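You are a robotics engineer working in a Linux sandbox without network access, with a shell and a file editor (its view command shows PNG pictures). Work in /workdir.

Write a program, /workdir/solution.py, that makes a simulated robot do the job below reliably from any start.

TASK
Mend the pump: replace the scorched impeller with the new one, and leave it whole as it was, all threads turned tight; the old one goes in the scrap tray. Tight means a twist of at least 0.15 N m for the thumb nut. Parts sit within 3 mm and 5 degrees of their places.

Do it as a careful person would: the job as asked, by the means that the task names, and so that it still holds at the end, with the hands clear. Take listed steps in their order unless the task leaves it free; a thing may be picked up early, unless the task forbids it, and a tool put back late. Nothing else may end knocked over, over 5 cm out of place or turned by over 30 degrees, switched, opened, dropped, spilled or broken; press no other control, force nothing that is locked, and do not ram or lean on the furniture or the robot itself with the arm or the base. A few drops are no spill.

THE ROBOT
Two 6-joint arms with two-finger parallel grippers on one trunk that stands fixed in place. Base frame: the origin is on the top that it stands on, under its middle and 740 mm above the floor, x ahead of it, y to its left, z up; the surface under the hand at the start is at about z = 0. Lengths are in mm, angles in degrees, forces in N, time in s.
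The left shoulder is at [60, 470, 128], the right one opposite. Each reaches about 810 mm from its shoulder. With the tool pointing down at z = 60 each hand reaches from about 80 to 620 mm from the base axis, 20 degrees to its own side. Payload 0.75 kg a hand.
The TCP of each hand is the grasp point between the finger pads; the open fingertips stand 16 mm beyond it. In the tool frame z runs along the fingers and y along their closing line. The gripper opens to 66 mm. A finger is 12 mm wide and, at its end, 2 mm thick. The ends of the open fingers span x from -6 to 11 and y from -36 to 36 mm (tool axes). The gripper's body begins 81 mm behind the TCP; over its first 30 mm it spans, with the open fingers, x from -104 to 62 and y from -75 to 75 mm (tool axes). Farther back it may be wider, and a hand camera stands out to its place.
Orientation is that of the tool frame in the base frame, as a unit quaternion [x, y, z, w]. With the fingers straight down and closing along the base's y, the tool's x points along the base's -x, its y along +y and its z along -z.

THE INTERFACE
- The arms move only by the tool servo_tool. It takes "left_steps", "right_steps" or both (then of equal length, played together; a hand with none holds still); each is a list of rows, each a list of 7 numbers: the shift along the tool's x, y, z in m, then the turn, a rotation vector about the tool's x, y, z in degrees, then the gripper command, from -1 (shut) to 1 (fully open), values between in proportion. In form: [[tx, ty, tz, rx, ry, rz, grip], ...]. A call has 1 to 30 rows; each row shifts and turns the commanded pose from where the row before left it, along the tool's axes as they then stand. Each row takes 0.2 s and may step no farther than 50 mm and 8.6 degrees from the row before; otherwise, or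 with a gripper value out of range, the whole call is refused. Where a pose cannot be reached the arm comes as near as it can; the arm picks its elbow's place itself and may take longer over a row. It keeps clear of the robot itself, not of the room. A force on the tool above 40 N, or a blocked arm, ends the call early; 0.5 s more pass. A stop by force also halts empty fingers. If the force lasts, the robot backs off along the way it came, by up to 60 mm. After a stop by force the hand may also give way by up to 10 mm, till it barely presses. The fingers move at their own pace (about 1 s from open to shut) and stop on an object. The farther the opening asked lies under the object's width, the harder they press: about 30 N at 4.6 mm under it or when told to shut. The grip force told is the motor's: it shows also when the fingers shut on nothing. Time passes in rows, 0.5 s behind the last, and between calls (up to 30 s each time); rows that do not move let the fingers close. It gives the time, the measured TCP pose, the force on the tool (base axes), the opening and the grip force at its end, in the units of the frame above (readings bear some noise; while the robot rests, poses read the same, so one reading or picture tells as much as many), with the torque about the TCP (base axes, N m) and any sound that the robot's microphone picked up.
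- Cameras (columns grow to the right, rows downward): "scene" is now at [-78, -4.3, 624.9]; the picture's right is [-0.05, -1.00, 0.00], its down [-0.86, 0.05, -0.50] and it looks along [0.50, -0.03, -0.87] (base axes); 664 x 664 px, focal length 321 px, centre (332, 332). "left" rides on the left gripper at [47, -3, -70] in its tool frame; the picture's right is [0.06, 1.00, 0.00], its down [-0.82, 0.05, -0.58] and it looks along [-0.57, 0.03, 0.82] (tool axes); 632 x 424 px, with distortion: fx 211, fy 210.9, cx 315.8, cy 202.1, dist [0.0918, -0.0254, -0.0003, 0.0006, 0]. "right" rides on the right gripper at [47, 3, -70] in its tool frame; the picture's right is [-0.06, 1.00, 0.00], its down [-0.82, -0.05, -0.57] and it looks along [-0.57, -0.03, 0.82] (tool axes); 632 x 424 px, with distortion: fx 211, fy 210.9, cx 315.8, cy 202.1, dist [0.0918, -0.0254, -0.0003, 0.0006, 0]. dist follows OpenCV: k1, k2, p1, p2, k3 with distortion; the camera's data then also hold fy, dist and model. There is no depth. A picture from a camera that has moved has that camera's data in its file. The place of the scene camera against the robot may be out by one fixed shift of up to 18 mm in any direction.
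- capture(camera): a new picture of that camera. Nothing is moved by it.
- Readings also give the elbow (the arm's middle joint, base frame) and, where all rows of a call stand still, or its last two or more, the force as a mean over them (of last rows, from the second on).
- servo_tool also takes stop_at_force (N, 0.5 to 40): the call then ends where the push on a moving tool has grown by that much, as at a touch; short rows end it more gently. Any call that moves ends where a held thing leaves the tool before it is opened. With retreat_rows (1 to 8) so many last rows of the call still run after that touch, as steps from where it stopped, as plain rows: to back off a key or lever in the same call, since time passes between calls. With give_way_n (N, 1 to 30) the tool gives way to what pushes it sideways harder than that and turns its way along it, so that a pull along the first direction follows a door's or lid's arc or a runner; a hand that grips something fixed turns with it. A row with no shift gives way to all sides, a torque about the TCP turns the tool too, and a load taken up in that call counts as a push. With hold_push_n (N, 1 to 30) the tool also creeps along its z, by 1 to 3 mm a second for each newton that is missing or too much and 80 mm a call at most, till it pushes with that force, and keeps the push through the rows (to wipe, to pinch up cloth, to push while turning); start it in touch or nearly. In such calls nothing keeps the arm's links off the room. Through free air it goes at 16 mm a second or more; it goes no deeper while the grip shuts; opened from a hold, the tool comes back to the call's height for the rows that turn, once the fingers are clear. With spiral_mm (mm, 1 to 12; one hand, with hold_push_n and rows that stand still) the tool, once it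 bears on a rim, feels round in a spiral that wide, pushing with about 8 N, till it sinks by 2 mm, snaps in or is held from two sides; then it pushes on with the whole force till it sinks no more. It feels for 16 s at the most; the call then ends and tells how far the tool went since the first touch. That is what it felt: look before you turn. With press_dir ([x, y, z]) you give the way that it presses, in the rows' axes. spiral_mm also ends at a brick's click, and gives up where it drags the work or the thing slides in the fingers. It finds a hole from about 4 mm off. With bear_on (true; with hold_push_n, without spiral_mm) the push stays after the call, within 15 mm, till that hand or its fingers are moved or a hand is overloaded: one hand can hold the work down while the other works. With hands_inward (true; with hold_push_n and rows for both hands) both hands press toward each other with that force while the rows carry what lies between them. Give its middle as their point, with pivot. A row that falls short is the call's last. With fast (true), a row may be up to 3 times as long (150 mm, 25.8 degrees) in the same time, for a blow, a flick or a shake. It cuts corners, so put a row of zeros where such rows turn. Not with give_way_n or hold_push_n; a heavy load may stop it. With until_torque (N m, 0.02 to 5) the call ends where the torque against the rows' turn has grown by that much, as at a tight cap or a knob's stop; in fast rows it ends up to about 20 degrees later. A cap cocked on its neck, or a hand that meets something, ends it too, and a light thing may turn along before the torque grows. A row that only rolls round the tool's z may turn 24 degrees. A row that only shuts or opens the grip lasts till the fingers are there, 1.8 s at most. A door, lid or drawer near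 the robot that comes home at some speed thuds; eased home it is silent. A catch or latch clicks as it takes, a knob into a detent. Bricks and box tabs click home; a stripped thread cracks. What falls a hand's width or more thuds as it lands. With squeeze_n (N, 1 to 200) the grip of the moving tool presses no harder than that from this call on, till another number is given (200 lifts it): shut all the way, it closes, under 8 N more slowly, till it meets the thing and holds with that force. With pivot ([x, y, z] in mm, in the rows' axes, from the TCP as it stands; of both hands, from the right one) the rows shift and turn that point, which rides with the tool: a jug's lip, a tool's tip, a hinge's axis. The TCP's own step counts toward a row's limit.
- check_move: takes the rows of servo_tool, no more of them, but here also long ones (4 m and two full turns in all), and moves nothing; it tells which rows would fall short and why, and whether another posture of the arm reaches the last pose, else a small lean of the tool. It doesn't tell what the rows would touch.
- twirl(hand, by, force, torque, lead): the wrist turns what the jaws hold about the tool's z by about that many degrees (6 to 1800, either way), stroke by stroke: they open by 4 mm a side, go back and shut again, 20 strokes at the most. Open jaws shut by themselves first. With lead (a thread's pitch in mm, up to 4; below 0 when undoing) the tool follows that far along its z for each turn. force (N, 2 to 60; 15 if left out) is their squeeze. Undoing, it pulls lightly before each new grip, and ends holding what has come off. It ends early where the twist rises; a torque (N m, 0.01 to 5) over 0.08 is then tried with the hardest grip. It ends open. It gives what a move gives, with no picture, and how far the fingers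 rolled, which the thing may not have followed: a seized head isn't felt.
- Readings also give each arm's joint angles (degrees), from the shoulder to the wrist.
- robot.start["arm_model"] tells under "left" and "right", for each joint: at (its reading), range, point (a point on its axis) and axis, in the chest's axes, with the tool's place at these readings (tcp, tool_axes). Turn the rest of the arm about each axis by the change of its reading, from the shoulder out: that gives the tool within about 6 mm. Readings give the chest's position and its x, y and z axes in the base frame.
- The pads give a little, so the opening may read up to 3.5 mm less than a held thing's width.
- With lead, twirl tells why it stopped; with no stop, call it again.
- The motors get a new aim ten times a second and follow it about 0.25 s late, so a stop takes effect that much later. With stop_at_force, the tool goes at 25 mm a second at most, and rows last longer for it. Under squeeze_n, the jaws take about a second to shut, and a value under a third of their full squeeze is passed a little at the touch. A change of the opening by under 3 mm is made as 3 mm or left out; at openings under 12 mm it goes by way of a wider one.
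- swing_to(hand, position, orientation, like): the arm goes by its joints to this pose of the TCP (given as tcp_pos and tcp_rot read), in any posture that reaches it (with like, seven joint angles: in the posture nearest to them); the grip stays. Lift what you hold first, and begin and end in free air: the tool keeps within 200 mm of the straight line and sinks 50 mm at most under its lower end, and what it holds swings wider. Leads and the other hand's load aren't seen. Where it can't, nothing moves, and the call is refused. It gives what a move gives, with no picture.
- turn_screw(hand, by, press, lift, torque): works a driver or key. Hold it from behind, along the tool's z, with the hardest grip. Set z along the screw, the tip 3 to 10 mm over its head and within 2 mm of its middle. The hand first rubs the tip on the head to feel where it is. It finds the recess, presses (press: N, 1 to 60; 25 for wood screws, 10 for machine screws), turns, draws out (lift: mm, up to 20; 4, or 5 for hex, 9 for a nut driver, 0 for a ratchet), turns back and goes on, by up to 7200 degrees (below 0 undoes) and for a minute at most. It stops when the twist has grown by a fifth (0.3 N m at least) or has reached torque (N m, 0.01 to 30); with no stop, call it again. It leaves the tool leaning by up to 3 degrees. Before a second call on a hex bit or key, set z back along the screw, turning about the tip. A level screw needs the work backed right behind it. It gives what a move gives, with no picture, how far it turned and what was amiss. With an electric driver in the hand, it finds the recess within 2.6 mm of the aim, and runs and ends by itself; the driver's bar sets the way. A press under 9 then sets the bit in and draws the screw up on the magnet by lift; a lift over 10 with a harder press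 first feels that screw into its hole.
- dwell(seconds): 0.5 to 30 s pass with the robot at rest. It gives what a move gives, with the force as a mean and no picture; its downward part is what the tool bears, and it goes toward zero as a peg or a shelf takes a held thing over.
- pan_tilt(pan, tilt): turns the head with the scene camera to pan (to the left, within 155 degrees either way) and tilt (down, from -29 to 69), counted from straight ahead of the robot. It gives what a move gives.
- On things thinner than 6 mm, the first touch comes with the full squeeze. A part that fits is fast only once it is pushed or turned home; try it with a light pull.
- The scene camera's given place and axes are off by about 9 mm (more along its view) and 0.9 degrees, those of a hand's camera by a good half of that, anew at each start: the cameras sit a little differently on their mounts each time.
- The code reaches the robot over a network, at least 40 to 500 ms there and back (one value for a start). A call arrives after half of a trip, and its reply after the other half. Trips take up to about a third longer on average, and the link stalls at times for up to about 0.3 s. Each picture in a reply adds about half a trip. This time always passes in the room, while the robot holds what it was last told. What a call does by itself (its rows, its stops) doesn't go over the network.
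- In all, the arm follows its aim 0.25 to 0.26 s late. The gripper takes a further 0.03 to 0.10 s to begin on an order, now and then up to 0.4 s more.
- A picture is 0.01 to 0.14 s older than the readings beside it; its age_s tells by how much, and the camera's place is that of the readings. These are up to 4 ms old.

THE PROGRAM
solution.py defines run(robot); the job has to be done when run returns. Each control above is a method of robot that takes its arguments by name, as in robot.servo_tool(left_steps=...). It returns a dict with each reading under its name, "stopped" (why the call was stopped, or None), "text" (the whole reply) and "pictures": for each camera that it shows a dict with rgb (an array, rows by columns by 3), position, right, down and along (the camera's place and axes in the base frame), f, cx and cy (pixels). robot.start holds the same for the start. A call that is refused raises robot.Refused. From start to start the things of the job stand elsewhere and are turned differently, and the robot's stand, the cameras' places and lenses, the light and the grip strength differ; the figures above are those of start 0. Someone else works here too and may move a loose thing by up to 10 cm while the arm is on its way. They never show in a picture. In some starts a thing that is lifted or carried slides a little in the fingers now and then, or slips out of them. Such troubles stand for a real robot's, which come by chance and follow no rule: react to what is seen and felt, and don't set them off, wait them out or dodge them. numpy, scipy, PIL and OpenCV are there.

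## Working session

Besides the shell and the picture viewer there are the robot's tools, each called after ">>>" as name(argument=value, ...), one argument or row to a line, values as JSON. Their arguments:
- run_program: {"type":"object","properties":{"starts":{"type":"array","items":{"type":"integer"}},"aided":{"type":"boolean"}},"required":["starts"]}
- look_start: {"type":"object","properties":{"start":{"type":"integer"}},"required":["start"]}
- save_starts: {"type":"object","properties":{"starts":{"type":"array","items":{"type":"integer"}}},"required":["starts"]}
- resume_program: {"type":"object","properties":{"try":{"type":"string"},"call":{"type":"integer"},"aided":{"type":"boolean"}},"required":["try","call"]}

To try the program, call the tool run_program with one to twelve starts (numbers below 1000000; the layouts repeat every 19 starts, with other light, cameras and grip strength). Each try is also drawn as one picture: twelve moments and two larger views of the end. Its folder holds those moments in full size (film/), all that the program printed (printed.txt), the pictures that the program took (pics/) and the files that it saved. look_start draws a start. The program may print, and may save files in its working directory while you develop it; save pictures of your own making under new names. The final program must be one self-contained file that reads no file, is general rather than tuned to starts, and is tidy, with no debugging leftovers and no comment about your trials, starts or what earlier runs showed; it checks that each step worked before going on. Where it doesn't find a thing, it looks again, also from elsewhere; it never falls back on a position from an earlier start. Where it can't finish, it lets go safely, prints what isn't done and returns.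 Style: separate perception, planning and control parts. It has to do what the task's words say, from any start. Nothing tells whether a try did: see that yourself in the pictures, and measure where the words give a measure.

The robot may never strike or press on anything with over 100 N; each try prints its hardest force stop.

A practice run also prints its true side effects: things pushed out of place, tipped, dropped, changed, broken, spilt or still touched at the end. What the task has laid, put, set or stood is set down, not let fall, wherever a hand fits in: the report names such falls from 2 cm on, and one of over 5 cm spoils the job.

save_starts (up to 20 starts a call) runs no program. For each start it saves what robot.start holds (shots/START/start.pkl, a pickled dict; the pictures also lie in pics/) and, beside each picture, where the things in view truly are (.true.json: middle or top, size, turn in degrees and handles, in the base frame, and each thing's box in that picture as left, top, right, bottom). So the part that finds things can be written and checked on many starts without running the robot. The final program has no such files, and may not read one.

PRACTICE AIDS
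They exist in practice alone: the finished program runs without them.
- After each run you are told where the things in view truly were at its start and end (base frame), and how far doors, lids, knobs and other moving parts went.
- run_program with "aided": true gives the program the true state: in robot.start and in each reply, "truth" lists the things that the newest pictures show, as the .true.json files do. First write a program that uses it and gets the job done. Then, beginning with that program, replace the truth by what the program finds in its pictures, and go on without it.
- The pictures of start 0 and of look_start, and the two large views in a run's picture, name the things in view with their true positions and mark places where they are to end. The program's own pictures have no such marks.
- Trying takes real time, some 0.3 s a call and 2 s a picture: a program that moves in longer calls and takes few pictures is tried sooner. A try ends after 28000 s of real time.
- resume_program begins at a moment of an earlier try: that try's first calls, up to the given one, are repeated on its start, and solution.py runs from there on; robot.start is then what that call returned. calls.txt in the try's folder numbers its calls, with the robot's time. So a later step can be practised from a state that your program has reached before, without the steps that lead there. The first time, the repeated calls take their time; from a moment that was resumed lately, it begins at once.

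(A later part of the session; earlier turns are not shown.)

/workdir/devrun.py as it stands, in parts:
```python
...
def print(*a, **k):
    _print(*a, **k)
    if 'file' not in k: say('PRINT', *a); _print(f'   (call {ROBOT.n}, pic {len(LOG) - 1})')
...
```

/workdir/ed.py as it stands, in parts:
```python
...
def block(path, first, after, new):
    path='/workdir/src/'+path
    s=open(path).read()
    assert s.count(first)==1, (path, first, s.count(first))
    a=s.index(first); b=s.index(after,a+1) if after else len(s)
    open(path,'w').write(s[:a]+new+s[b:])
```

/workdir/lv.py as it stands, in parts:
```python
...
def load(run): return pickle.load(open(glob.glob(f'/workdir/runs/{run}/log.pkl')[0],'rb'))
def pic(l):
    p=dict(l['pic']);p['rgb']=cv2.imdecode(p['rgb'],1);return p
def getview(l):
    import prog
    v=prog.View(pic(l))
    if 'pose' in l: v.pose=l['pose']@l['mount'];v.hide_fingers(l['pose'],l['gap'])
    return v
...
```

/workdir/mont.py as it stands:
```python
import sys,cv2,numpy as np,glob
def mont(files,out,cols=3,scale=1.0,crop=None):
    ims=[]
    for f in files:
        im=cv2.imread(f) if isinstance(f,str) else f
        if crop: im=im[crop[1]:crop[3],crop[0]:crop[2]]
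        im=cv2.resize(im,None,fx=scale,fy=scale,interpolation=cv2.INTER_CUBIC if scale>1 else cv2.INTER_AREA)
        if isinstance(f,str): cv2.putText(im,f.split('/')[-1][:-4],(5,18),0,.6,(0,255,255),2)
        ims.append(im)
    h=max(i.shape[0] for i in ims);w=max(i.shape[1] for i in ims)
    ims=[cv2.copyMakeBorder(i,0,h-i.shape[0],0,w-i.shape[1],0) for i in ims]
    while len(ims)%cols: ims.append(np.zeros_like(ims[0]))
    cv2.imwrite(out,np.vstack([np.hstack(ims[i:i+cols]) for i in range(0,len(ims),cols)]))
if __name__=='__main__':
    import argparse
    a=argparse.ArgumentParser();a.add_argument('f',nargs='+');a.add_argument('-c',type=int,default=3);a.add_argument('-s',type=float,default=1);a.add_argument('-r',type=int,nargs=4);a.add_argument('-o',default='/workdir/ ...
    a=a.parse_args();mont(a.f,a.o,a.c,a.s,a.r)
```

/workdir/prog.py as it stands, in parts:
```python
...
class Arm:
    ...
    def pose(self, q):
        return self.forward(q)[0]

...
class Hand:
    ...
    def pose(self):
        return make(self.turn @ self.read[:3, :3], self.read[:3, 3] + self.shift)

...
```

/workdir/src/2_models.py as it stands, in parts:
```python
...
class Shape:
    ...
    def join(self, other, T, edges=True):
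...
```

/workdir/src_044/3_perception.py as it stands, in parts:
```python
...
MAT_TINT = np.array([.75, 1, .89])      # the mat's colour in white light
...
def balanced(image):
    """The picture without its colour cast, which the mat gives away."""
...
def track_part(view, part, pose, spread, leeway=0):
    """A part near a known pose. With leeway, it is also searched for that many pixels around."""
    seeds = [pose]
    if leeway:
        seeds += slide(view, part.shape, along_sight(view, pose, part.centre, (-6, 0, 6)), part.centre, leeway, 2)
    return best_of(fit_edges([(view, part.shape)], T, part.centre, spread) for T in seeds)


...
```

View /workdir/v/a.png

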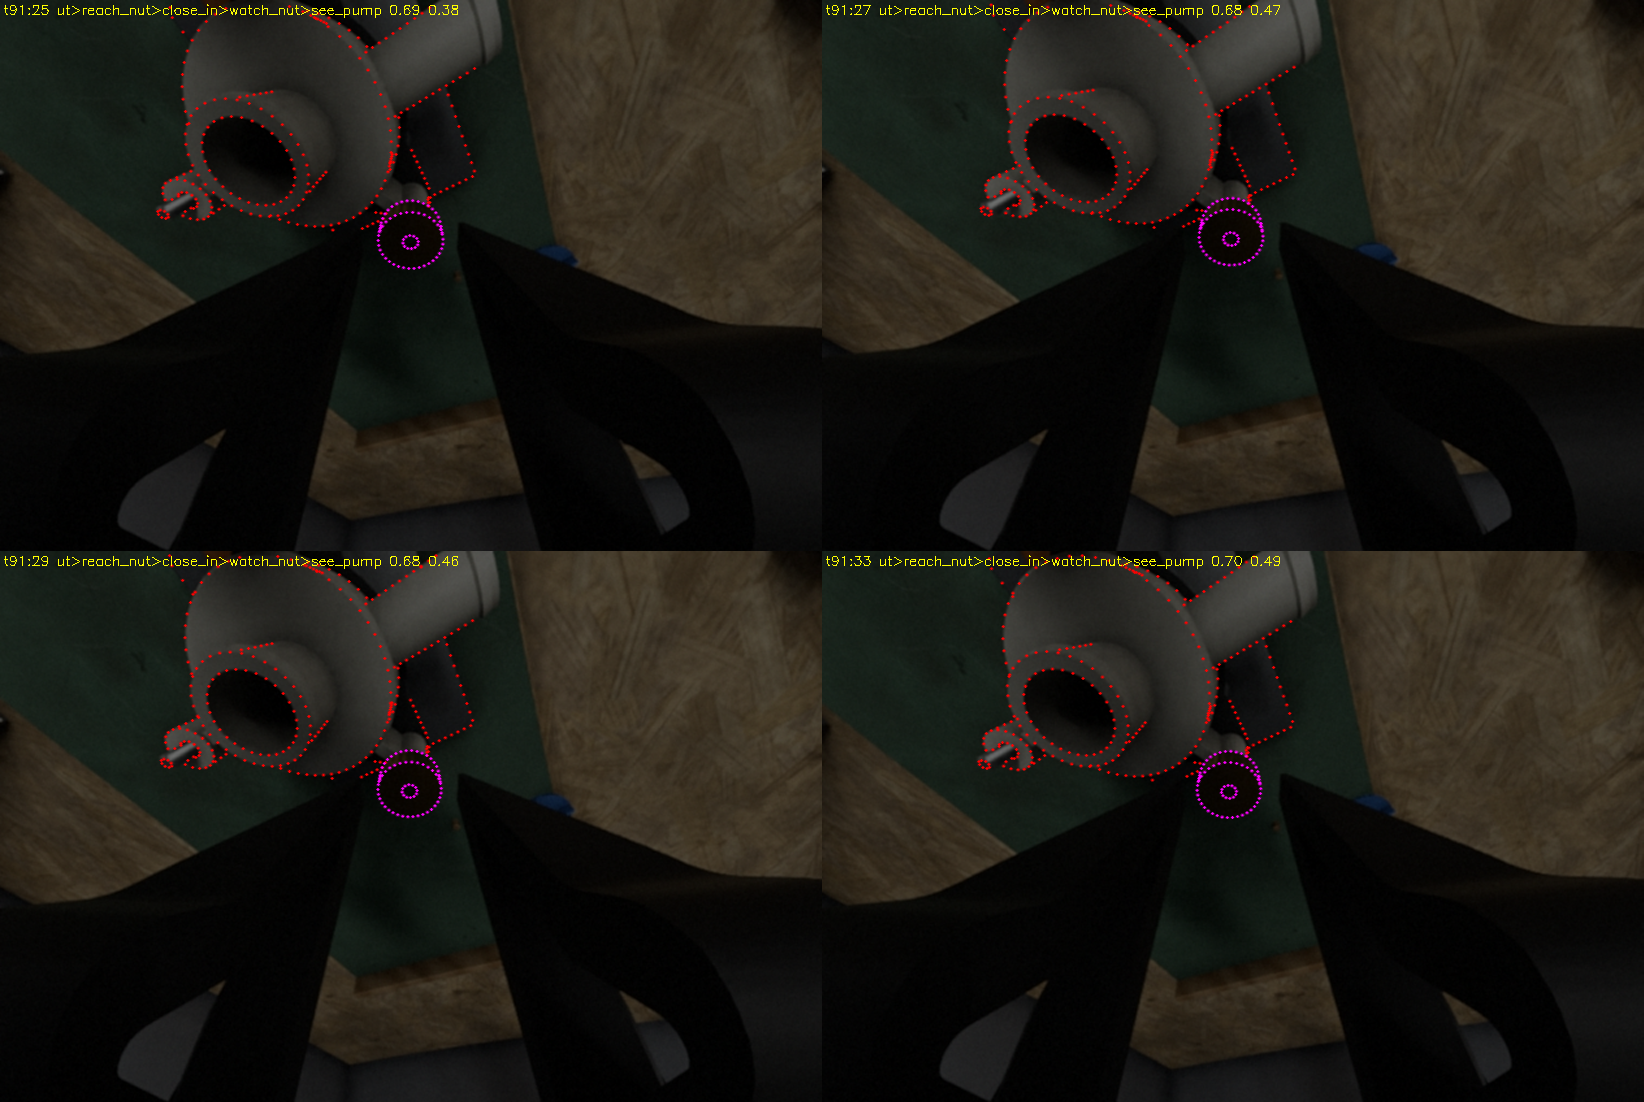

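```bash
cd /workdir; cat > t41.py <<'E'
import sys,glob,numpy as np,cv2
from lv import load,pic
for d in sorted(glob.glob('runs/045_*')+glob.glob('runs/036_*')+glob.glob('runs/035_*')):
    run=d.split('/')[1]
    try: L=load(run)
    except Exception as e: continue
    rows=[]
    for l in L[5::8]:
        if 'pose' not in l: continue
        im=pic(l)['rgb'].astype(np.float32)
        px=im[::4,::4].reshape(-1,3);r,g,b=px.T
        m=px[(r<.85*g)&(b<1.03*g)&(g>14)]
        n=np.abs(im-cv2.GaussianBlur(im,(0,0),1.5))
        rows.append([np.median(m[:,1]) if len(m)>200 else np.nan,np.percentile(px.sum(1)/3,90),np.median(n)*1.48,im.mean()])
    rows=np.array(rows)
    print(run,'mat g',np.nanpercentile(rows[:,0],[0,50,100]).round(),'p90',np.percentile(rows[:,1],[0,50,100]).round(),'noise',np.percentile(rows[:,2],[0,50,100]).round(1),'mean',np.percentile(rows[:,3],[0,50,100]).round())
E
python t41.py; grep -n "imencode" devrun.py
```

```text
035_start60 mat g [ 92.  95. 100.] p90 [ 95. 153. 166.] noise [1.8 2.2 2.3] mean [58. 74. 80.]
036_start67 mat g [ 63.  87. 106.] p90 [ 72. 143. 172.] noise [1.1 1.3 1.5] mean [41. 61. 71.]
036_start68 mat g [ 59.  82. 102.] p90 [ 98. 125. 163.] noise [1.2 2.  2.1] mean [47. 58. 68.]
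036_start69 mat g [ 61.  93. 108.] p90 [ 73. 142. 189.] noise [1.5 1.8 2.8] mean [34. 74. 86.]
036_start70 mat g [ 58.  82. 113.] p90 [ 96. 145. 207.] noise [1.8 2.1 3. ] mean [ 48.  67. 107.]
036_start71 mat g [ 78. 103. 122.] p90 [118. 176. 221.] noise [1.4 2.  2.2] mean [ 58.  81. 100.]
036_start72 mat g [52. 77. 90.] p90 [ 90. 128. 157.] noise [1.6 1.7 2.6] mean [48. 55. 72.]
036_start73 mat g [ 52.  70. 102.] p90 [108. 154. 172.] noise [1.9 2.  2.2] mean [51. 72. 80.]
036_start74 mat g [ 69. 100. 112.] p90 [118. 161. 179.] noise [0.9 2.5 2.6] mean [60. 73. 84.]
036_start75 mat g [ 71.  95. 109.] p90 [111. 156. 182.] noise [1.4 1.9 2. ] mean [53. 72. 87.]
036_start76 mat g [56. 80. 93.] p90 [107. 141. 167.] noise [1.8 2.6 2.8] mean [54. 65. 79.]
036_start77 mat g [58. 84. 99.] p90 [ 84. 137. 169.] noise [1.2 1.5 1.7] mean [47. 64. 74.]
036_start78 mat g [57. 80. 92.] p90 [100. 129. 156.] noise [1.9 2.1 2.3] mean [49. 64. 80.]
045_start100 mat g [60. 82. 93.] p90 [ 96. 141. 174.] noise [1.2 1.3 1.8] mean [51. 64. 71.]
045_start83 mat g [ 67. 100. 112.] p90 [ 96. 161. 190.] noise [2.1 2.4 2.7] mean [55. 73. 92.]
045_start89 mat g [53. 82. 91.] p90 [ 93. 138. 184.] noise [1.1 1.6 1.8] mean [50. 64. 75.]
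045_start91 mat g [19. 20. 30.] p90 [53. 57. 64.] noise [1.1 1.1 1.1] mean [21. 23. 25.]
045_start92 mat g [41. 76. 84.] p90 [ 82. 123. 152.] noise [1.5 1.7 1.8] mean [41. 53. 61.]
045_start93 mat g [ 69. 100. 114.] p90 [ 96. 154. 180.] noise [1.6 2.3 2.4] mean [60. 73. 83.]
045_start94 mat g [ 61.  88. 100.] p90 [ 97. 145. 183.] noise [2.  2.1 2.5] mean [54. 67. 93.]
045_start95 mat g [ 59.  95. 101.] p90 [ 89. 145. 175.] noise [1.2 1.4 2.4] mean [58. 69. 80.]
045_start96 mat g [42. 80. 92.] p90 [ 84. 129. 170.] noise [1.2 1.4 1.5] mean [46. 59. 69.]
045_start97 mat g [ 74. 107. 126.] p90 [106. 167. 189.] noise [2.  2.2 2.4] mean [61. 75. 94.]
045_start98 mat g [43. 63. 84.] p90 [ 91. 128. 151.] noise [1.1 1.2 1.4] mean [53. 58. 69.]
045_start99 mat g [ 63.  88. 112.] p90 [107. 145. 191.] noise [1.7 1.9 2.8] mean [50. 66. 90.]
16:                p = dict(r['pictures'][k['camera']]); p['rgb'] = cv2.imencode('.png', p['rgb'])[1]
```

```bash
cd /workdir; python lv.py 045_start91 25 27 -c 2 -s 6 -r 260 110 390 230 -n; python - <<'E'
import cv2,numpy as np
im=cv2.imread('/workdir/v/a.png').astype(np.float32)
cv2.imwrite('/workdir/v/a.png',np.clip(im*4,0,255).astype(np.uint8))
E
cat devrun.py
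```

```text
# ---------------------------------------------------------------- dev harness
import pickle, glob, sys, time, traceback
np.set_printoptions(precision=2, suppress=True, linewidth=200)
LOG, CALLS = [], []
TRACE = open('trace.txt', 'w')
class Rec:
    def __init__(s, robot): s._r = robot; s.n = 0; s.t = 0; s.start = robot.start; s.Refused = robot.Refused; s.truth = None
    def __getattr__(s, name):
        if name.startswith('_'): raise AttributeError(name)
        def f(**k):
            r = getattr(s._r, name)(**k); s.n += 1; s.t = r.get('t', s.t)
            CALLS.append((s.n, name, k, {a: b for a, b in r.items() if a not in ('pictures', 'truth')}))
            if name == 'capture':
                p = dict(r['pictures'][k['camera']]); p['rgb'] = cv2.imencode('.png', p['rgb'])[1]
                LOG.append(dict(n=s.n, cam=k['camera'], pic=p, truth=r.get('truth'), fits=[], where=where()))
                s.truth = r.get('truth')
            extra = [l for l in r['text'].split('\n') if l and not l.startswith(('left', 'right', 'chest', 'head', 't:'))]
            if name == 'servo_tool' and (extra or r['stopped']): say('REPLY', r['stopped'], extra)
            return r
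        return f
ROBOT = None
def where():
    return '>'.join(f.name for f in traceback.extract_stack() if f.filename == where.__code__.co_filename and f.name not in ('where', 'f', 'run', 'attempt', 'w', '<lambda>', 'look', 'devmain'))
def say(*a): print(f'[{ROBOT.n} t{ROBOT.t:.0f} p{len(LOG) - 1}]', *a, file=TRACE, flush=True)
def six(T): return np.r_[T[:3, 3], np.degrees(rotvec(T[:3, :3]))]
def spy(owner, name, before=None, after=None):
    g = owner[name] if isinstance(owner, dict) else getattr(owner, name)
    static = not isinstance(owner, dict) and isinstance(owner.__dict__.get(name), staticmethod)
    def w(*a, **k):
        b = before(*a, **k) if before else None
        r = g(*a, **k)
        if after: after(r, b, *a, **k)
        return r
    if isinstance(owner, dict): owner[name] = w
    else: setattr(owner, name, staticmethod(w) if static else w)
def logfit(kind, view, fit, name, ref=None, shape=None):
    if LOG and fit.pose is not None:
        LOG[-1]['fits'].append(dict(kind=kind, name=name, cam=view.pose.copy(), pose=fit.pose, ref=ref, share=fit.share, count=fit.count, pix=outline(view, shape, fit.pose)[1].astype(np.float32)))
    say('   ', kind, name, round(fit.share, 2), fit.count, '' if fit.pose is None else offset(ref, fit.pose) if ref is not None else six(fit.pose))
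G = globals()
spy(G, 'track_pump', after=lambda r, b, v, s, p, leeway=0: logfit('pump', v, r, leeway, p, s))
spy(G, 'track_part', after=lambda r, b, v, part, p, *a, **k: logfit('track', v, r, part.name, p, part.shape))
spy(G, 'find_part', after=lambda r, b, v, part, p: logfit('find', v, r, part.name, None, part.shape))
spy(G, 'find_pump', after=lambda r, b, v, s, *a: logfit('findpump', v, r, '', None, s))
spy(G, 'colour_share', after=lambda r, b, *a: say('    colour', round(r, 2)))
spy(G, 'find_fingers', after=lambda r, b, *a: say('fingers', round(r.share, 2), six(r.pose)))
spy(G, 'plan_parking', after=lambda r, b, *a: say('parking', None if r is None else r[:3, 3]))
def hs(h): return f'{h.side[0]} tip {apply(h.pose, [0, 0, TIP])} F{h.force} gap {h.gap}'
def lookafter(v, b, h, **k): LOG[-1].update(pose=h.pose, mount=h.mount, gap=h.gap, hold=h.hold if h.load else None, q=h.q)
spy(Hand, 'look', after=lookafter)
spy(Hand, 'settle', before=lambda h, *a, **k: ROBOT.n, after=lambda r, b, h, T, *a, **k: say('  settle', ROBOT.n - b, offset(T, h.pose), h.force))
spy(Hand, 'follow', after=lambda r, b, h, P, *a, **k: say('  follow', len(P), hs(h), 'err', offset(P[-1], h.pose)[:3], 'j', np.degrees(h.q).round()))
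spy(Hand, 'push', after=lambda r, b, h, d, t=(0, 0, 0): say("  push", np.array(d), np.array(t), hs(h)))
spy(Hand, 'roll', after=lambda r, b, h, s, **k: say('  roll', len(s), s[-1], r, 'twist', h.twist, hs(h)))
spy(Repair, 'watch_nut', after=lambda r, b, *a: say('  nut height', round(r, 2)))
def load_err(s, h):
    T = [t for t in ROBOT.truth or [] if 'centre' in t]; m = [t for t in T if t['name'] == 'pump motor']; c = [t for t in T if h.load.part.name in t['name']]
    if not m or not c: return ''
    est = apply(inv(s.world.pump) @ h.load_pose, [-6.2, 0, 28.1] if h.load.part is HOUSING else [0, 0, h.load.part.height / 2])
    true = [apply(inv(at(*m[0]['centre'][:2], 0, m[0]['yaw'] + 90)), t['centre']) + [.7, 0, 0] for t in c]
    return 'err ' + str(min((est - t for t in true), key=np.linalg.norm).round(1))
spy(Bench, 'see_pump', after=lambda r, b, s, h, *a, **k: h.load and say('  load', (inv(s.world.pump) @ h.load_pose)[:3, 3], 'tilt', round(tilt_of(h.load_pose), 1), load_err(s, h)))
for n in ('engage', 'search', 'pick_up', 'park', 'set_down', 'insert', 'press_home', 'close_in', 'draw_off', 'recover', 'leave_on_pump', 'rest'):
    spy(Repair if n in Repair.__dict__ else Bench, n, before=lambda *a, n=n, **k: say(n.upper()))
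_print = print
def print(*a, **k):
    _print(*a, **k)
    if 'file' not in k: say('PRINT', *a); _print(f'   (call {ROBOT.n}, pic {len(LOG) - 1})')
CONST = {k: v for k, v in G.items() if isinstance(v, Part)}
def freeze(v, memo):
    if isinstance(v, Rec): return ('@robot',)
    if isinstance(v, Part): return ('@const', [k for k in CONST if CONST[k] is v][0])
    if isinstance(v, list): return [freeze(x, memo) for x in v]
    if type(v).__name__ in ('Repair', 'World', 'Thing', 'Hand', 'Arm'):
        if id(v) in memo: return ('@ref', id(v))
        memo.add(id(v)); return ('@obj', type(v).__name__, id(v), {k: freeze(x, memo) for k, x in v.__dict__.items()})
    return v
def thaw(v, memo):
    if isinstance(v, list): return [thaw(x, memo) for x in v]
    if isinstance(v, tuple) and v and isinstance(v[0], str):
        if v[0] == '@robot': return ROBOT
        if v[0] == '@const': return CONST[v[1]]
        if v[0] == '@ref': return memo[v[1]]
        if v[0] == '@obj':
            o = memo[v[2]] = object.__new__(G[v[1]]); o.__dict__.update({k: thaw(x, memo) for k, x in v[3].items()}); return o
    return v
def truth_line():
    return '; '.join(f"{t['name'][-9:]} {t['centre']} y{t['yaw']} t{t['tilt']}" for t in ROBOT.truth or [] if 'centre' in t and t['name'] not in ('pump leaflet', 'pump job board'))
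def run(robot):
    global ROBOT
    ROBOT = Rec(robot); first = 0; t0 = time.time()
    if RESUME:
        def miss(c):
            n = pickle.load(open(f'/workdir/runs/{c[0]}/cp{c[1]}.pkl', 'rb'))[0]
            r = [x for x in pickle.load(open(f'/workdir/runs/{c[0]}/calls.pkl', 'rb')) if x[0] == n][0]
            if r[1] != 'capture': return abs(r[3]['t'] - robot.start.get('t', 1e9))
            l = [l for l in pickle.load(open(f'/workdir/runs/{c[0]}/log.pkl', 'rb')) if l['n'] == n][0]
            p = robot.start['pictures'].get(l['cam'])
            return np.linalg.norm(np.subtract(l['pic']['position'], p['position'])) if p else 1e9
        name, first, last, *faults = min(RESUME, key=miss) if len(RESUME) > 1 else RESUME[0]
        G['LAST'] = last; _print('RESUMING', name, first)
        if 'FAULT' in G: FAULT[0] = faults
        ROBOT.n, state = pickle.load(open(f'/workdir/runs/{name}/cp{first}.pkl', 'rb')); repair = thaw(state, {}); repair.world.__dict__.setdefault('snags', [])
        for h in repair.hands: h.arm.limits[4, 0] = np.radians(15)
    else: repair = Repair(ROBOT)
    try:
        for i, step in enumerate(repair.steps()[:LAST]):
            if i < first: continue
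            pickle.dump((ROBOT.n, freeze(repair, set())), open(f'cp{i}.pkl', 'wb'))
            say('=====', i, step[0], truth_line()); _print(i, step[0], 'call', ROBOT.n, end=' | ')
            repair.attempt(*step[1:], tries=TRIES)
        pickle.dump((ROBOT.n, freeze(repair, set())), open(f'cp{i + 1}.pkl', 'wb'))
        print('DONE', ROBOT.t, round(time.time() - t0))
    except Trouble as e:
        print('GIVING UP', e); say(traceback.format_exc())
    finally:
        pickle.dump(LOG, open('log.pkl', 'wb')); pickle.dump(CALLS, open('calls.pkl', 'wb'))
    if LEAVE: repair.leave()
```

View /workdir/v/a.png

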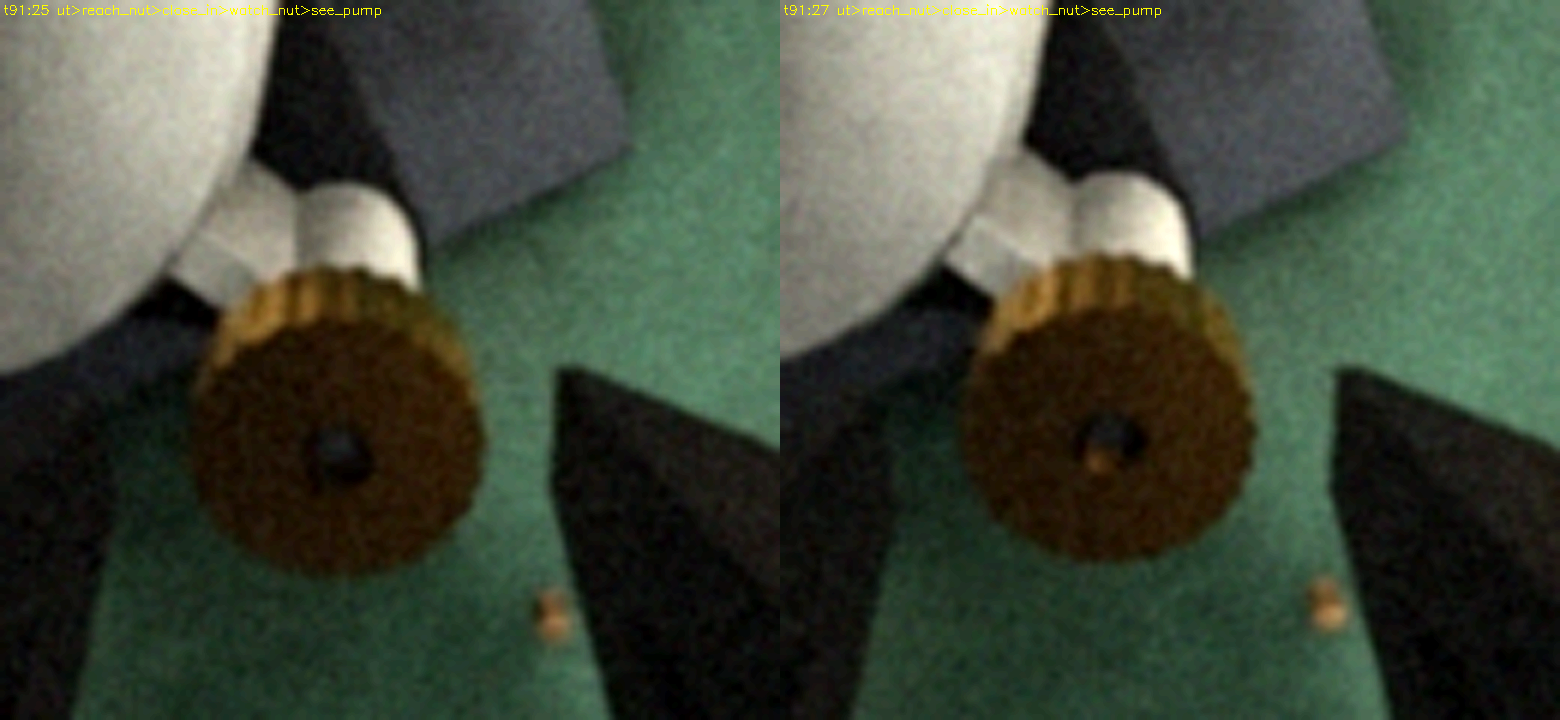

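```bash
cd /workdir; ls shots | wc -l; ls shots | tr '\n' ' '; cat > t42.py <<'E'
import sys,glob,numpy as np,cv2,pickle
def st(im):
    im=im.astype(np.float32)
    px=im[::4,::4].reshape(-1,3);r,g,b=px.T
    m=px[(r<.85*g)&(b<1.03*g)&(g>10)]
    n=np.abs(im-cv2.GaussianBlur(im,(0,0),1.5))
    return f'{np.median(m[:,1]) if len(m)>200 else np.nan:4.0f} {np.percentile(px.sum(1)/3,90):4.0f} {im.mean():4.0f} {np.median(n)*1.48:.1f}'
for d in sorted(glob.glob('shots/*'),key=lambda d:int(d.split('/')[1])):
    s=pickle.load(open(d+'/start.pkl','rb'))
    print(d,' | '.join(k+' '+st(p['rgb']) for k,p in s['pictures'].items()))
E
python t42.py
```

```text
19
0 1 10 11 12 13 14 15 16 17 18 2 3 4 5 6 7 8 9 shots/0 scene   94  174  106 2.4 | right  103  218   97 2.6 | left  103  132   78 1.7
shots/1 scene   83  156   98 2.0 | right   89  187   90 2.2 | left   98  128   79 1.9
shots/2 scene   89  174  108 3.1 | right   92  195   97 1.5 | left   88  115   68 1.7
shots/3 scene   88  175  115 3.8 | right  100  215  109 2.9 | left   93  119   71 1.8
shots/4 scene   78  169   97 3.0 | right   86  190   85 1.7 | left   76  101   63 1.6
shots/5 scene   77  174  102 3.7 | right   85  188   84 1.8 | left   80   97   59 1.7
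shots/6 scene  121  216  146 4.8 | right  103  203  102 2.3 | left  113  147   89 1.9
shots/7 scene   77  149   92 1.6 | right   75  167   73 2.0 | left   81  103   62 2.6
shots/8 scene  112  197  127 2.4 | right   97  194   91 2.5 | left  103  133   83 1.2
shots/9 scene   85  174  104 2.9 | right   85  192   92 3.3 | left   97  126   76 1.4
shots/10 scene   85  163  103 2.1 | right   79  181   84 2.5 | left   88  116   68 1.5
shots/11 scene  105  198  129 3.3 | right   88  175   86 1.8 | left  105  135   81 2.7
shots/12 scene   80  172  101 3.6 | right   73  149   66 2.0 | left   90  117   70 1.3
shots/13 scene  102  186  116 2.2 | right  104  215  102 2.5 | left   90  130   73 2.3
shots/14 scene   84  161  100 1.9 | right   71  169   76 1.4 | left   92  114   70 1.7
shots/15 scene   88  198  113 3.1 | right   99  210   99 1.8 | left   85  110   68 1.5
shots/16 scene   81  175  102 3.7 | right   91  184   93 1.5 | left   94  130   78 2.7
shots/17 scene  104  187  119 3.2 | right  103  219  102 1.5 | left  101  131   78 1.8
shots/18 scene   72  155   91 2.7 | right   67  162   76 2.5 | left   97  128   76 1.8
```

>>> save_starts(
  starts=[91,5000,5001,5002,5003,5004,5005,5006,5007,5008,5009,5010,5011,5012,5013,5014,5015,5016,5017,5018],
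)

```text
shots/91: start.pkl, pics/000_scene.true.json, pics/000_right.true.json, pics/000_left.true.json
shots/5000: start.pkl, pics/000_scene.true.json, pics/000_right.true.json, pics/000_left.true.json
shots/5001: start.pkl, pics/000_scene.true.json, pics/000_right.true.json, pics/000_left.true.json
shots/5002: start.pkl, pics/000_scene.true.json, pics/000_right.true.json, pics/000_left.true.json
shots/5003: start.pkl, pics/000_scene.true.json, pics/000_right.true.json, pics/000_left.true.json
shots/5004: start.pkl, pics/000_scene.true.json, pics/000_right.true.json, pics/000_left.true.json
shots/5005: start.pkl, pics/000_scene.true.json, pics/000_right.true.json, pics/000_left.true.json
shots/5006: start.pkl, pics/000_scene.true.json, pics/000_right.true.json, pics/000_left.true.json
shots/5007: start.pkl, pics/000_scene.true.json, pics/000_right.true.json, pics/000_left.true.json
shots/5008: start.pkl, pics/000_scene.true.json, pics/000_right.true.json, pics/000_left.true.json
shots/5009: start.pkl, pics/000_scene.true.json, pics/000_right.true.json, pics/000_left.true.json
shots/5010: start.pkl, pics/000_scene.true.json, pics/000_right.true.json, pics/000_left.true.json
shots/5011: start.pkl, pics/000_scene.true.json, pics/000_right.true.json, pics/000_left.true.json
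shots/5012: start.pkl, pics/000_scene.true.json, pics/000_right.true.json, pics/000_left.true.json
shots/5013: start.pkl, pics/000_scene.true.json, pics/000_right.true.json, pics/000_left.true.json
shots/5014: start.pkl, pics/000_scene.true.json, pics/000_right.true.json, pics/000_left.true.json
shots/5015: start.pkl, pics/000_scene.true.json, pics/000_right.true.json, pics/000_left.true.json
shots/5016: start.pkl, pics/000_scene.true.json, pics/000_right.true.json, pics/000_left.true.json
shots/5017: start.pkl, pics/000_scene.true.json, pics/000_right.true.json, pics/000_left.true.json
shots/5018: start.pkl, pics/000_scene.true.json, pics/000_right.true.json, pics/000_left.true.json
```

>>> save_starts(
  starts=[5019,5020,5021,5022,5023,5024,5025,5026,5027,5028,5029,5030,5031,5032,5033,5034,5035,5036,5037,5038],
)

```text
shots/5019: start.pkl, pics/000_scene.true.json, pics/000_right.true.json, pics/000_left.true.json
shots/5020: start.pkl, pics/000_scene.true.json, pics/000_right.true.json, pics/000_left.true.json
shots/5021: start.pkl, pics/000_scene.true.json, pics/000_right.true.json, pics/000_left.true.json
shots/5022: start.pkl, pics/000_scene.true.json, pics/000_right.true.json, pics/000_left.true.json
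shots/5023: start.pkl, pics/000_scene.true.json, pics/000_right.true.json, pics/000_left.true.json
shots/5024: start.pkl, pics/000_scene.true.json, pics/000_right.true.json, pics/000_left.true.json
shots/5025: start.pkl, pics/000_scene.true.json, pics/000_right.true.json, pics/000_left.true.json
shots/5026: start.pkl, pics/000_scene.true.json, pics/000_right.true.json, pics/000_left.true.json
shots/5027: start.pkl, pics/000_scene.true.json, pics/000_right.true.json, pics/000_left.true.json
shots/5028: start.pkl, pics/000_scene.true.json, pics/000_right.true.json, pics/000_left.true.json
shots/5029: start.pkl, pics/000_scene.true.json, pics/000_right.true.json, pics/000_left.true.json
shots/5030: start.pkl, pics/000_scene.true.json, pics/000_right.true.json, pics/000_left.true.json
shots/5031: start.pkl, pics/000_scene.true.json, pics/000_right.true.json, pics/000_left.true.json
shots/5032: start.pkl, pics/000_scene.true.json, pics/000_right.true.json, pics/000_left.true.json
shots/5033: start.pkl, pics/000_scene.true.json, pics/000_right.true.json, pics/000_left.true.json
shots/5034: start.pkl, pics/000_scene.true.json, pics/000_right.true.json, pics/000_left.true.json
shots/5035: start.pkl, pics/000_scene.true.json, pics/000_right.true.json, pics/000_left.true.json
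shots/5036: start.pkl, pics/000_scene.true.json, pics/000_right.true.json, pics/000_left.true.json
shots/5037: start.pkl, pics/000_scene.true.json, pics/000_right.true.json, pics/000_left.true.json
shots/5038: start.pkl, pics/000_scene.true.json, pics/000_right.true.json, pics/000_left.true.json
```

>>> save_starts(
  starts=[5039,5040,5041,5042,5043,5044,5045,5046,5047,5048,5049,5050,5051,5052,5053,5054,5055,5056,5057,5058],
)

```text
shots/5039: start.pkl, pics/000_scene.true.json, pics/000_right.true.json, pics/000_left.true.json
shots/5040: start.pkl, pics/000_scene.true.json, pics/000_right.true.json, pics/000_left.true.json
shots/5041: start.pkl, pics/000_scene.true.json, pics/000_right.true.json, pics/000_left.true.json
shots/5042: start.pkl, pics/000_scene.true.json, pics/000_right.true.json, pics/000_left.true.json
shots/5043: start.pkl, pics/000_scene.true.json, pics/000_right.true.json, pics/000_left.true.json
shots/5044: start.pkl, pics/000_scene.true.json, pics/000_right.true.json, pics/000_left.true.json
shots/5045: start.pkl, pics/000_scene.true.json, pics/000_right.true.json, pics/000_left.true.json
shots/5046: start.pkl, pics/000_scene.true.json, pics/000_right.true.json, pics/000_left.true.json
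shots/5047: start.pkl, pics/000_scene.true.json, pics/000_right.true.json, pics/000_left.true.json
shots/5048: start.pkl, pics/000_scene.true.json, pics/000_right.true.json, pics/000_left.true.json
shots/5049: start.pkl, pics/000_scene.true.json, pics/000_right.true.json, pics/000_left.true.json
shots/5050: start.pkl, pics/000_scene.true.json, pics/000_right.true.json, pics/000_left.true.json
shots/5051: start.pkl, pics/000_scene.true.json, pics/000_right.true.json, pics/000_left.true.json
shots/5052: start.pkl, pics/000_scene.true.json, pics/000_right.true.json, pics/000_left.true.json
shots/5053: start.pkl, pics/000_scene.true.json, pics/000_right.true.json, pics/000_left.true.json
shots/5054: start.pkl, pics/000_scene.true.json, pics/000_right.true.json, pics/000_left.true.json
shots/5055: start.pkl, pics/000_scene.true.json, pics/000_right.true.json, pics/000_left.true.json
shots/5056: start.pkl, pics/000_scene.true.json, pics/000_right.true.json, pics/000_left.true.json
shots/5057: start.pkl, pics/000_scene.true.json, pics/000_right.true.json, pics/000_left.true.json
shots/5058: start.pkl, pics/000_scene.true.json, pics/000_right.true.json, pics/000_left.true.json
```

```bash
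cd /workdir; python t42.py | tail -60; python - <<'E'
import cv2,numpy as np
from mont import mont
mont([cv2.imread(f'/workdir/shots/91/pics/000_{c}.png')[:424] for c in ('scene','left','right')],'/workdir/v/a.png',3)
E
```

```text
shots/91 scene   80  165   96 2.7 | right   25   69   30 1.2 | left   74   95   57 1.9
shots/5000 scene   85  172  106 3.7 | right   80  169   81 2.3 | left   99  130   79 2.3
shots/5001 scene  103  193  118 2.7 | right  102  205  100 2.1 | left  117  143   90 2.2
shots/5002 scene   98  171  113 2.3 | right   93  199   94 1.5 | left   80  109   64 2.5
shots/5003 scene   86  164  108 1.6 | right   92  183   90 3.1 | left   81  103   63 2.7
shots/5004 scene   95  185  120 2.0 | right  112  219  106 2.3 | left  120  162   99 1.7
shots/5005 scene   97  181  113 1.9 | right   76  168   77 1.2 | left   99  137   80 1.2
shots/5006 scene   81  156   99 2.6 | right   80  187   88 2.1 | left   90  130   77 1.7
shots/5007 scene   88  171  107 3.2 | right   88  201   96 2.4 | left   83  112   67 1.8
shots/5008 scene   87  173  103 2.8 | right   79  168   80 1.2 | left   84  107   66 2.8
shots/5009 scene   70  141   86 2.2 | right   79  172   78 2.8 | left   89  119   76 1.3
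shots/5010 scene   90  178  109 3.2 | right  100  199   96 1.4 | left  114  163   91 1.4
shots/5011 scene   78  168  100 2.4 | right   66  157   71 1.2 | left   78  119   65 3.0
shots/5012 scene  112  195  129 2.3 | right  107  208  104 1.5 | left  127  161   99 1.9
shots/5013 scene   90  185  116 2.8 | right   97  183   97 1.5 | left   91  116   72 2.2
shots/5014 scene   87  160  103 2.5 | right   84  187   85 1.8 | left   83  105   63 2.4
shots/5015 scene  106  202  123 2.8 | right  108  222  110 3.0 | left  103  142   85 2.8
shots/5016 scene  101  183  121 2.9 | right  102  189   89 1.9 | left  108  146   85 1.9
shots/5017 scene   99  185  119 2.6 | right  111  211  106 3.3 | left  101  128   80 1.8
shots/5018 scene   88  166  102 2.6 | right   68  146   70 2.4 | left   85  112   67 1.0
shots/5019 scene   99  185  119 4.0 | right  113  210  109 1.5 | left  120  141   84 1.9
shots/5020 scene  105  201  124 3.8 | right  107  215  103 2.4 | left  111  146   89 1.7
shots/5021 scene  110  205  126 2.6 | right  106  219  104 1.6 | left  108  135   87 1.2
shots/5022 scene   91  195  115 3.6 | right   93  189   94 1.3 | left   81  106   65 1.1
shots/5023 scene  105  188  122 1.9 | right   93  207   98 1.6 | left   90  123   73 2.2
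shots/5024 scene  107  202  126 2.5 | right  105  206  100 2.9 | left  111  138   87 1.3
shots/5025 scene   99  185  114 1.6 | right   88  189   92 1.7 | left  107  139   83 1.9
shots/5026 scene   98  196  117 2.6 | right   93  195   94 1.5 | left   82  110   65 1.4
shots/5027 scene   93  181  111 3.5 | right  107  219  107 2.0 | left   96  133   79 1.3
shots/5028 scene   75  146   93 3.4 | right   81  185   85 1.6 | left   77  104   63 1.3
shots/5029 scene   75  141   93 2.2 | right   80  173   79 1.9 | left   82  125   69 2.2
shots/5030 scene   73  149   92 2.0 | right   74  177   82 2.2 | left   73  109   61 1.3
shots/5031 scene   83  157   98 2.8 | right   91  196   97 2.4 | left  100  122   76 1.2
shots/5032 scene   78  163   99 3.2 | right   85  170   82 1.5 | left   77   97   60 2.0
shots/5033 scene  105  187  119 2.3 | right   93  192   92 1.6 | left  113  150   88 1.5
shots/5034 scene  104  195  127 2.6 | right  105  194   97 2.0 | left  114  153   91 1.3
shots/5035 scene   91  187  108 2.6 | right   77  176   82 3.0 | left   96  131   77 2.4
shots/5036 scene   68  141   81 3.2 | right   79  173   82 1.8 | left   76  101   59 1.7
shots/5037 scene   94  192  116 3.5 | right   87  175   87 2.6 | left   84  109   63 2.2
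shots/5038 scene  111  196  128 2.2 | right  113  217  111 2.5 | left   95  114   69 1.3
shots/5039 scene   75  151   93 3.2 | right   78  176   79 1.6 | left   84  111   69 1.7
shots/5040 scene   93  178  111 3.9 | right   78  178   83 2.2 | left  101  133   80 2.0
shots/5041 scene  105  201  127 2.3 | right   98  196  102 1.4 | left   95  120   72 2.3
shots/5042 scene  104  188  123 2.3 | right  103  212  101 1.3 | left  103  138   82 1.9
shots/5043 scene  108  203  122 2.7 | right  105  212   99 3.0 | left  102  125   76 1.4
shots/5044 scene   80  160   99 2.2 | right   74  169   79 1.7 | left   75   96   58 1.2
shots/5045 scene   83  163  101 1.7 | right   88  187   85 1.8 | left   72   94   55 1.4
shots/5046 scene   93  174  105 3.9 | right  101  224  104 2.3 | left   94  122   73 1.2
shots/5047 scene   85  162  104 3.1 | right  102  203   97 2.4 | left  105  139   83 2.5
shots/5048 scene  100  174  114 2.5 | right   95  196   95 1.6 | left  100  140   79 1.6
shots/5049 scene  101  188  117 2.7 | right  108  234  114 1.9 | left  104  128   80 1.9
shots/5050 scene   93  170  109 1.9 | right   95  200   92 2.9 | left   96  125   78 1.3
shots/5051 scene  102  205  129 3.2 | right   96  201   97 2.7 | left   92  122   73 2.6
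shots/5052 scene   99  176  114 3.2 | right   97  198   98 1.3 | left  100  134   78 2.4
shots/5053 scene   74  154   90 3.2 | right   76  175   76 2.4 | left   75   97   56 1.0
shots/5054 scene  116  198  135 2.3 | right  110  213  103 1.5 | left  112  150   90 1.3
shots/5055 scene   89  172  102 1.9 | right   83  175   82 1.9 | left   81  106   61 1.5
shots/5056 scene   90  183  112 2.4 | right   88  193   94 1.3 | left  103  131   76 0.9
shots/5057 scene   97  192  123 3.0 | right   83  169   83 1.7 | left   81  104   65 2.2
shots/5058 scene   78  152   92 2.6 | right   82  185   81 1.9 | left   66   80   50 1.4
```

View /workdir/v/a.png

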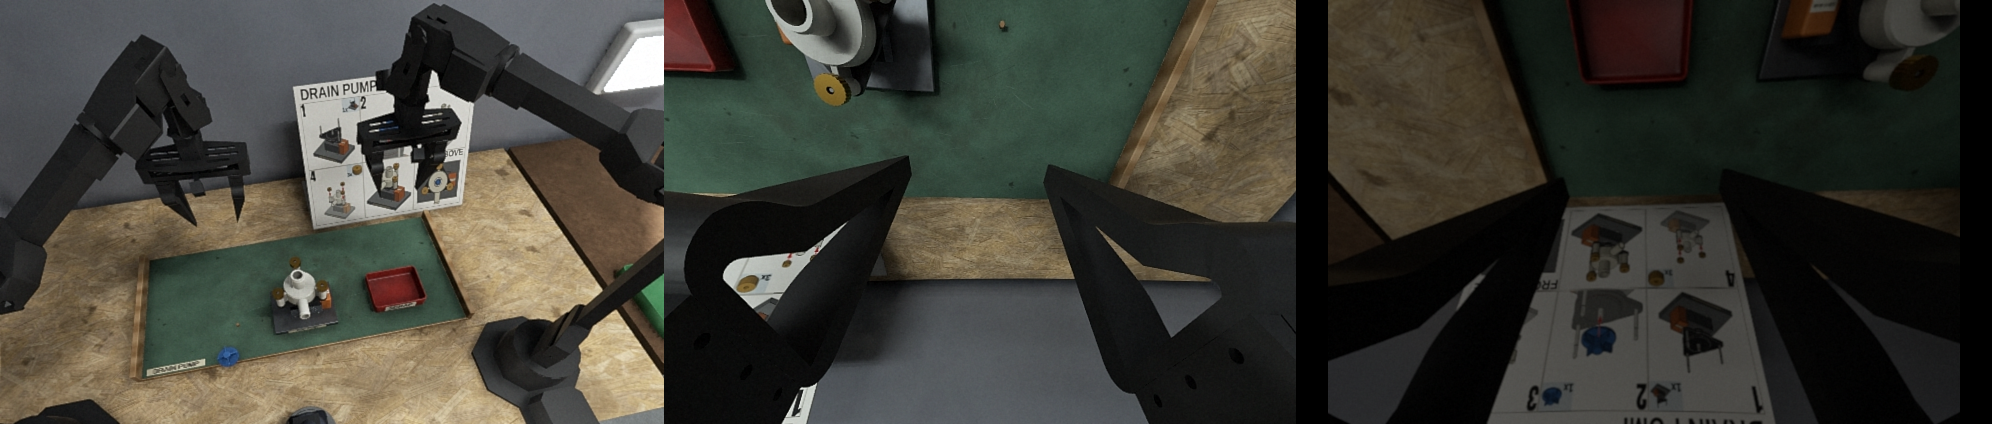

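```bash
cd /workdir; python - <<'E'
from ed import *
block('3_perception.py','def balanced(image):','class View:','''def balanced(image):
    """The picture without its colour cast and, if it is dim, brightened. The mat gives both away."""
    pixels = image[::4, ::4].reshape(-1, 3)
    r, g, b = pixels.T
    light = max(float(np.percentile(g, 90)), 10)
    mat = pixels[(r < .85 * g) & (b < 1.03 * g) & (g > min(30, light / 4))]
    if len(mat) < 200:
        return image * max(1, 110 / light)
    gain = max(1, 70 / np.median(mat[:, 1]))
    return image * (gain * MAT_TINT / np.median(mat / mat[:, 1:2], 0)).astype(np.float32)


''')
E
sed -n 14,32p src/3_perception.py; cat ed.py; ./mk.sh devrun.py cfg.py; cat > t43.py <<'E'
import sys,numpy as np,prog as P
from lv import load,getview
L=load(sys.argv[1])
for i,l in enumerate(L):
    if 'pose' not in l: continue
    v=getview(l);out=[]
    for f in l['fits']:
        if f['kind']=='track' and f['name']=='thumb nut':
            v.pose=f['cam'];r=P.track_part(v,P.NUT,f['ref'],(.5,5,1,1));out.append(f"{f['share']:.2f}->{r.share:.2f} d{np.linalg.norm(r.pose[:3,3]-f['pose'][:3,3]):.1f}")
    print(i,np.percentile(v.image[...,1],[50,90]).round(),out)
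E
python t43.py 045_start91
```

```text
def balanced(image):
    """The picture without its colour cast and, if it is dim, brightened. The mat gives both away."""
    pixels = image[::4, ::4].reshape(-1, 3)
    r, g, b = pixels.T
    light = max(float(np.percentile(g, 90)), 10)
    mat = pixels[(r < .85 * g) & (b < 1.03 * g) & (g > min(30, light / 4))]
    if len(mat) < 200:
        return image * max(1, 110 / light)
    gain = max(1, 70 / np.median(mat[:, 1]))
    return image * (gain * MAT_TINT / np.median(mat / mat[:, 1:2], 0)).astype(np.float32)


class View:
    """A picture with its lens, the camera's pose, and a mask of the pixels to leave out."""

    def __init__(self, picture):
        self.image = balanced(cv2.GaussianBlur(picture['rgb'].astype(np.float32), (0, 0), .6))
        self.focal = np.array([picture['f'], picture.get('fy', picture['f'])])
def sub(path, old, new):
    path='/workdir/src/'+path
    s=open(path).read()
    assert s.count(old)==1, (path, old, s.count(old))
    open(path,'w').write(s.replace(old,new))
def block(path, first, after, new):
    path='/workdir/src/'+path
    s=open(path).read()
    assert s.count(first)==1, (path, first, s.count(first))
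    a=s.index(first); b=s.index(after,a+1) if after else len(s)
    open(path,'w').write(s[:a]+new+s[b:])
1 [ 60. 157.] []
2 [ 65. 165.] []
3 [ 71. 166.] []
4 [ 59. 134.] []
5 [ 58. 206.] []
6 [ 56. 213.] ['0.68->0.90 d0.0']
7 [ 46. 212.] ['0.53->0.93 d0.1']
8 [ 51. 216.] ['0.69->0.92 d0.1']
9 [ 49. 214.] ['0.65->0.90 d0.0']
10 [ 50. 215.] ['0.67->0.93 d0.1']
11 [ 48. 214.] ['0.62->0.94 d0.0']
12 [ 50. 214.] ['0.68->0.96 d0.0']
13 [ 51. 216.] ['0.64->0.88 d0.1']
14 [ 51. 214.] ['0.75->0.90 d0.0']
15 [ 51. 215.] ['0.69->0.93 d0.1']
16 [ 52. 216.] ['0.69->0.93 d0.1']
17 [ 54. 215.] ['0.75->0.89 d0.1']
18 [ 51. 214.] ['0.69->0.93 d0.1']
19 [ 54. 216.] ['0.71->0.90 d0.1']
20 [ 51. 213.] ['0.69->0.93 d0.2']
21 [ 55. 217.] ['0.64->0.87 d0.1', '0.66->0.87 d0.2', '0.66->0.26 d4.8']
22 [ 44. 124.] ['0.68->0.91 d0.1']
23 [ 49. 150.] ['0.78->0.83 d0.0']
24 [ 62. 127.] []
25 [ 65. 129.] ['0.38->0.78 d0.2']
26 [ 64. 127.] []
27 [ 66. 128.] ['0.47->0.83 d0.1']
28 [ 63. 126.] []
29 [ 66. 129.] ['0.46->0.82 d0.2']
30 [ 64. 126.] []
31 [ 66. 128.] ['0.49->0.81 d0.1']
32 [ 63. 126.] []
33 [ 65. 129.] ['0.49->0.82 d0.2']
34 [ 64. 126.] []
35 [ 66. 128.] ['0.47->0.82 d0.0']
```

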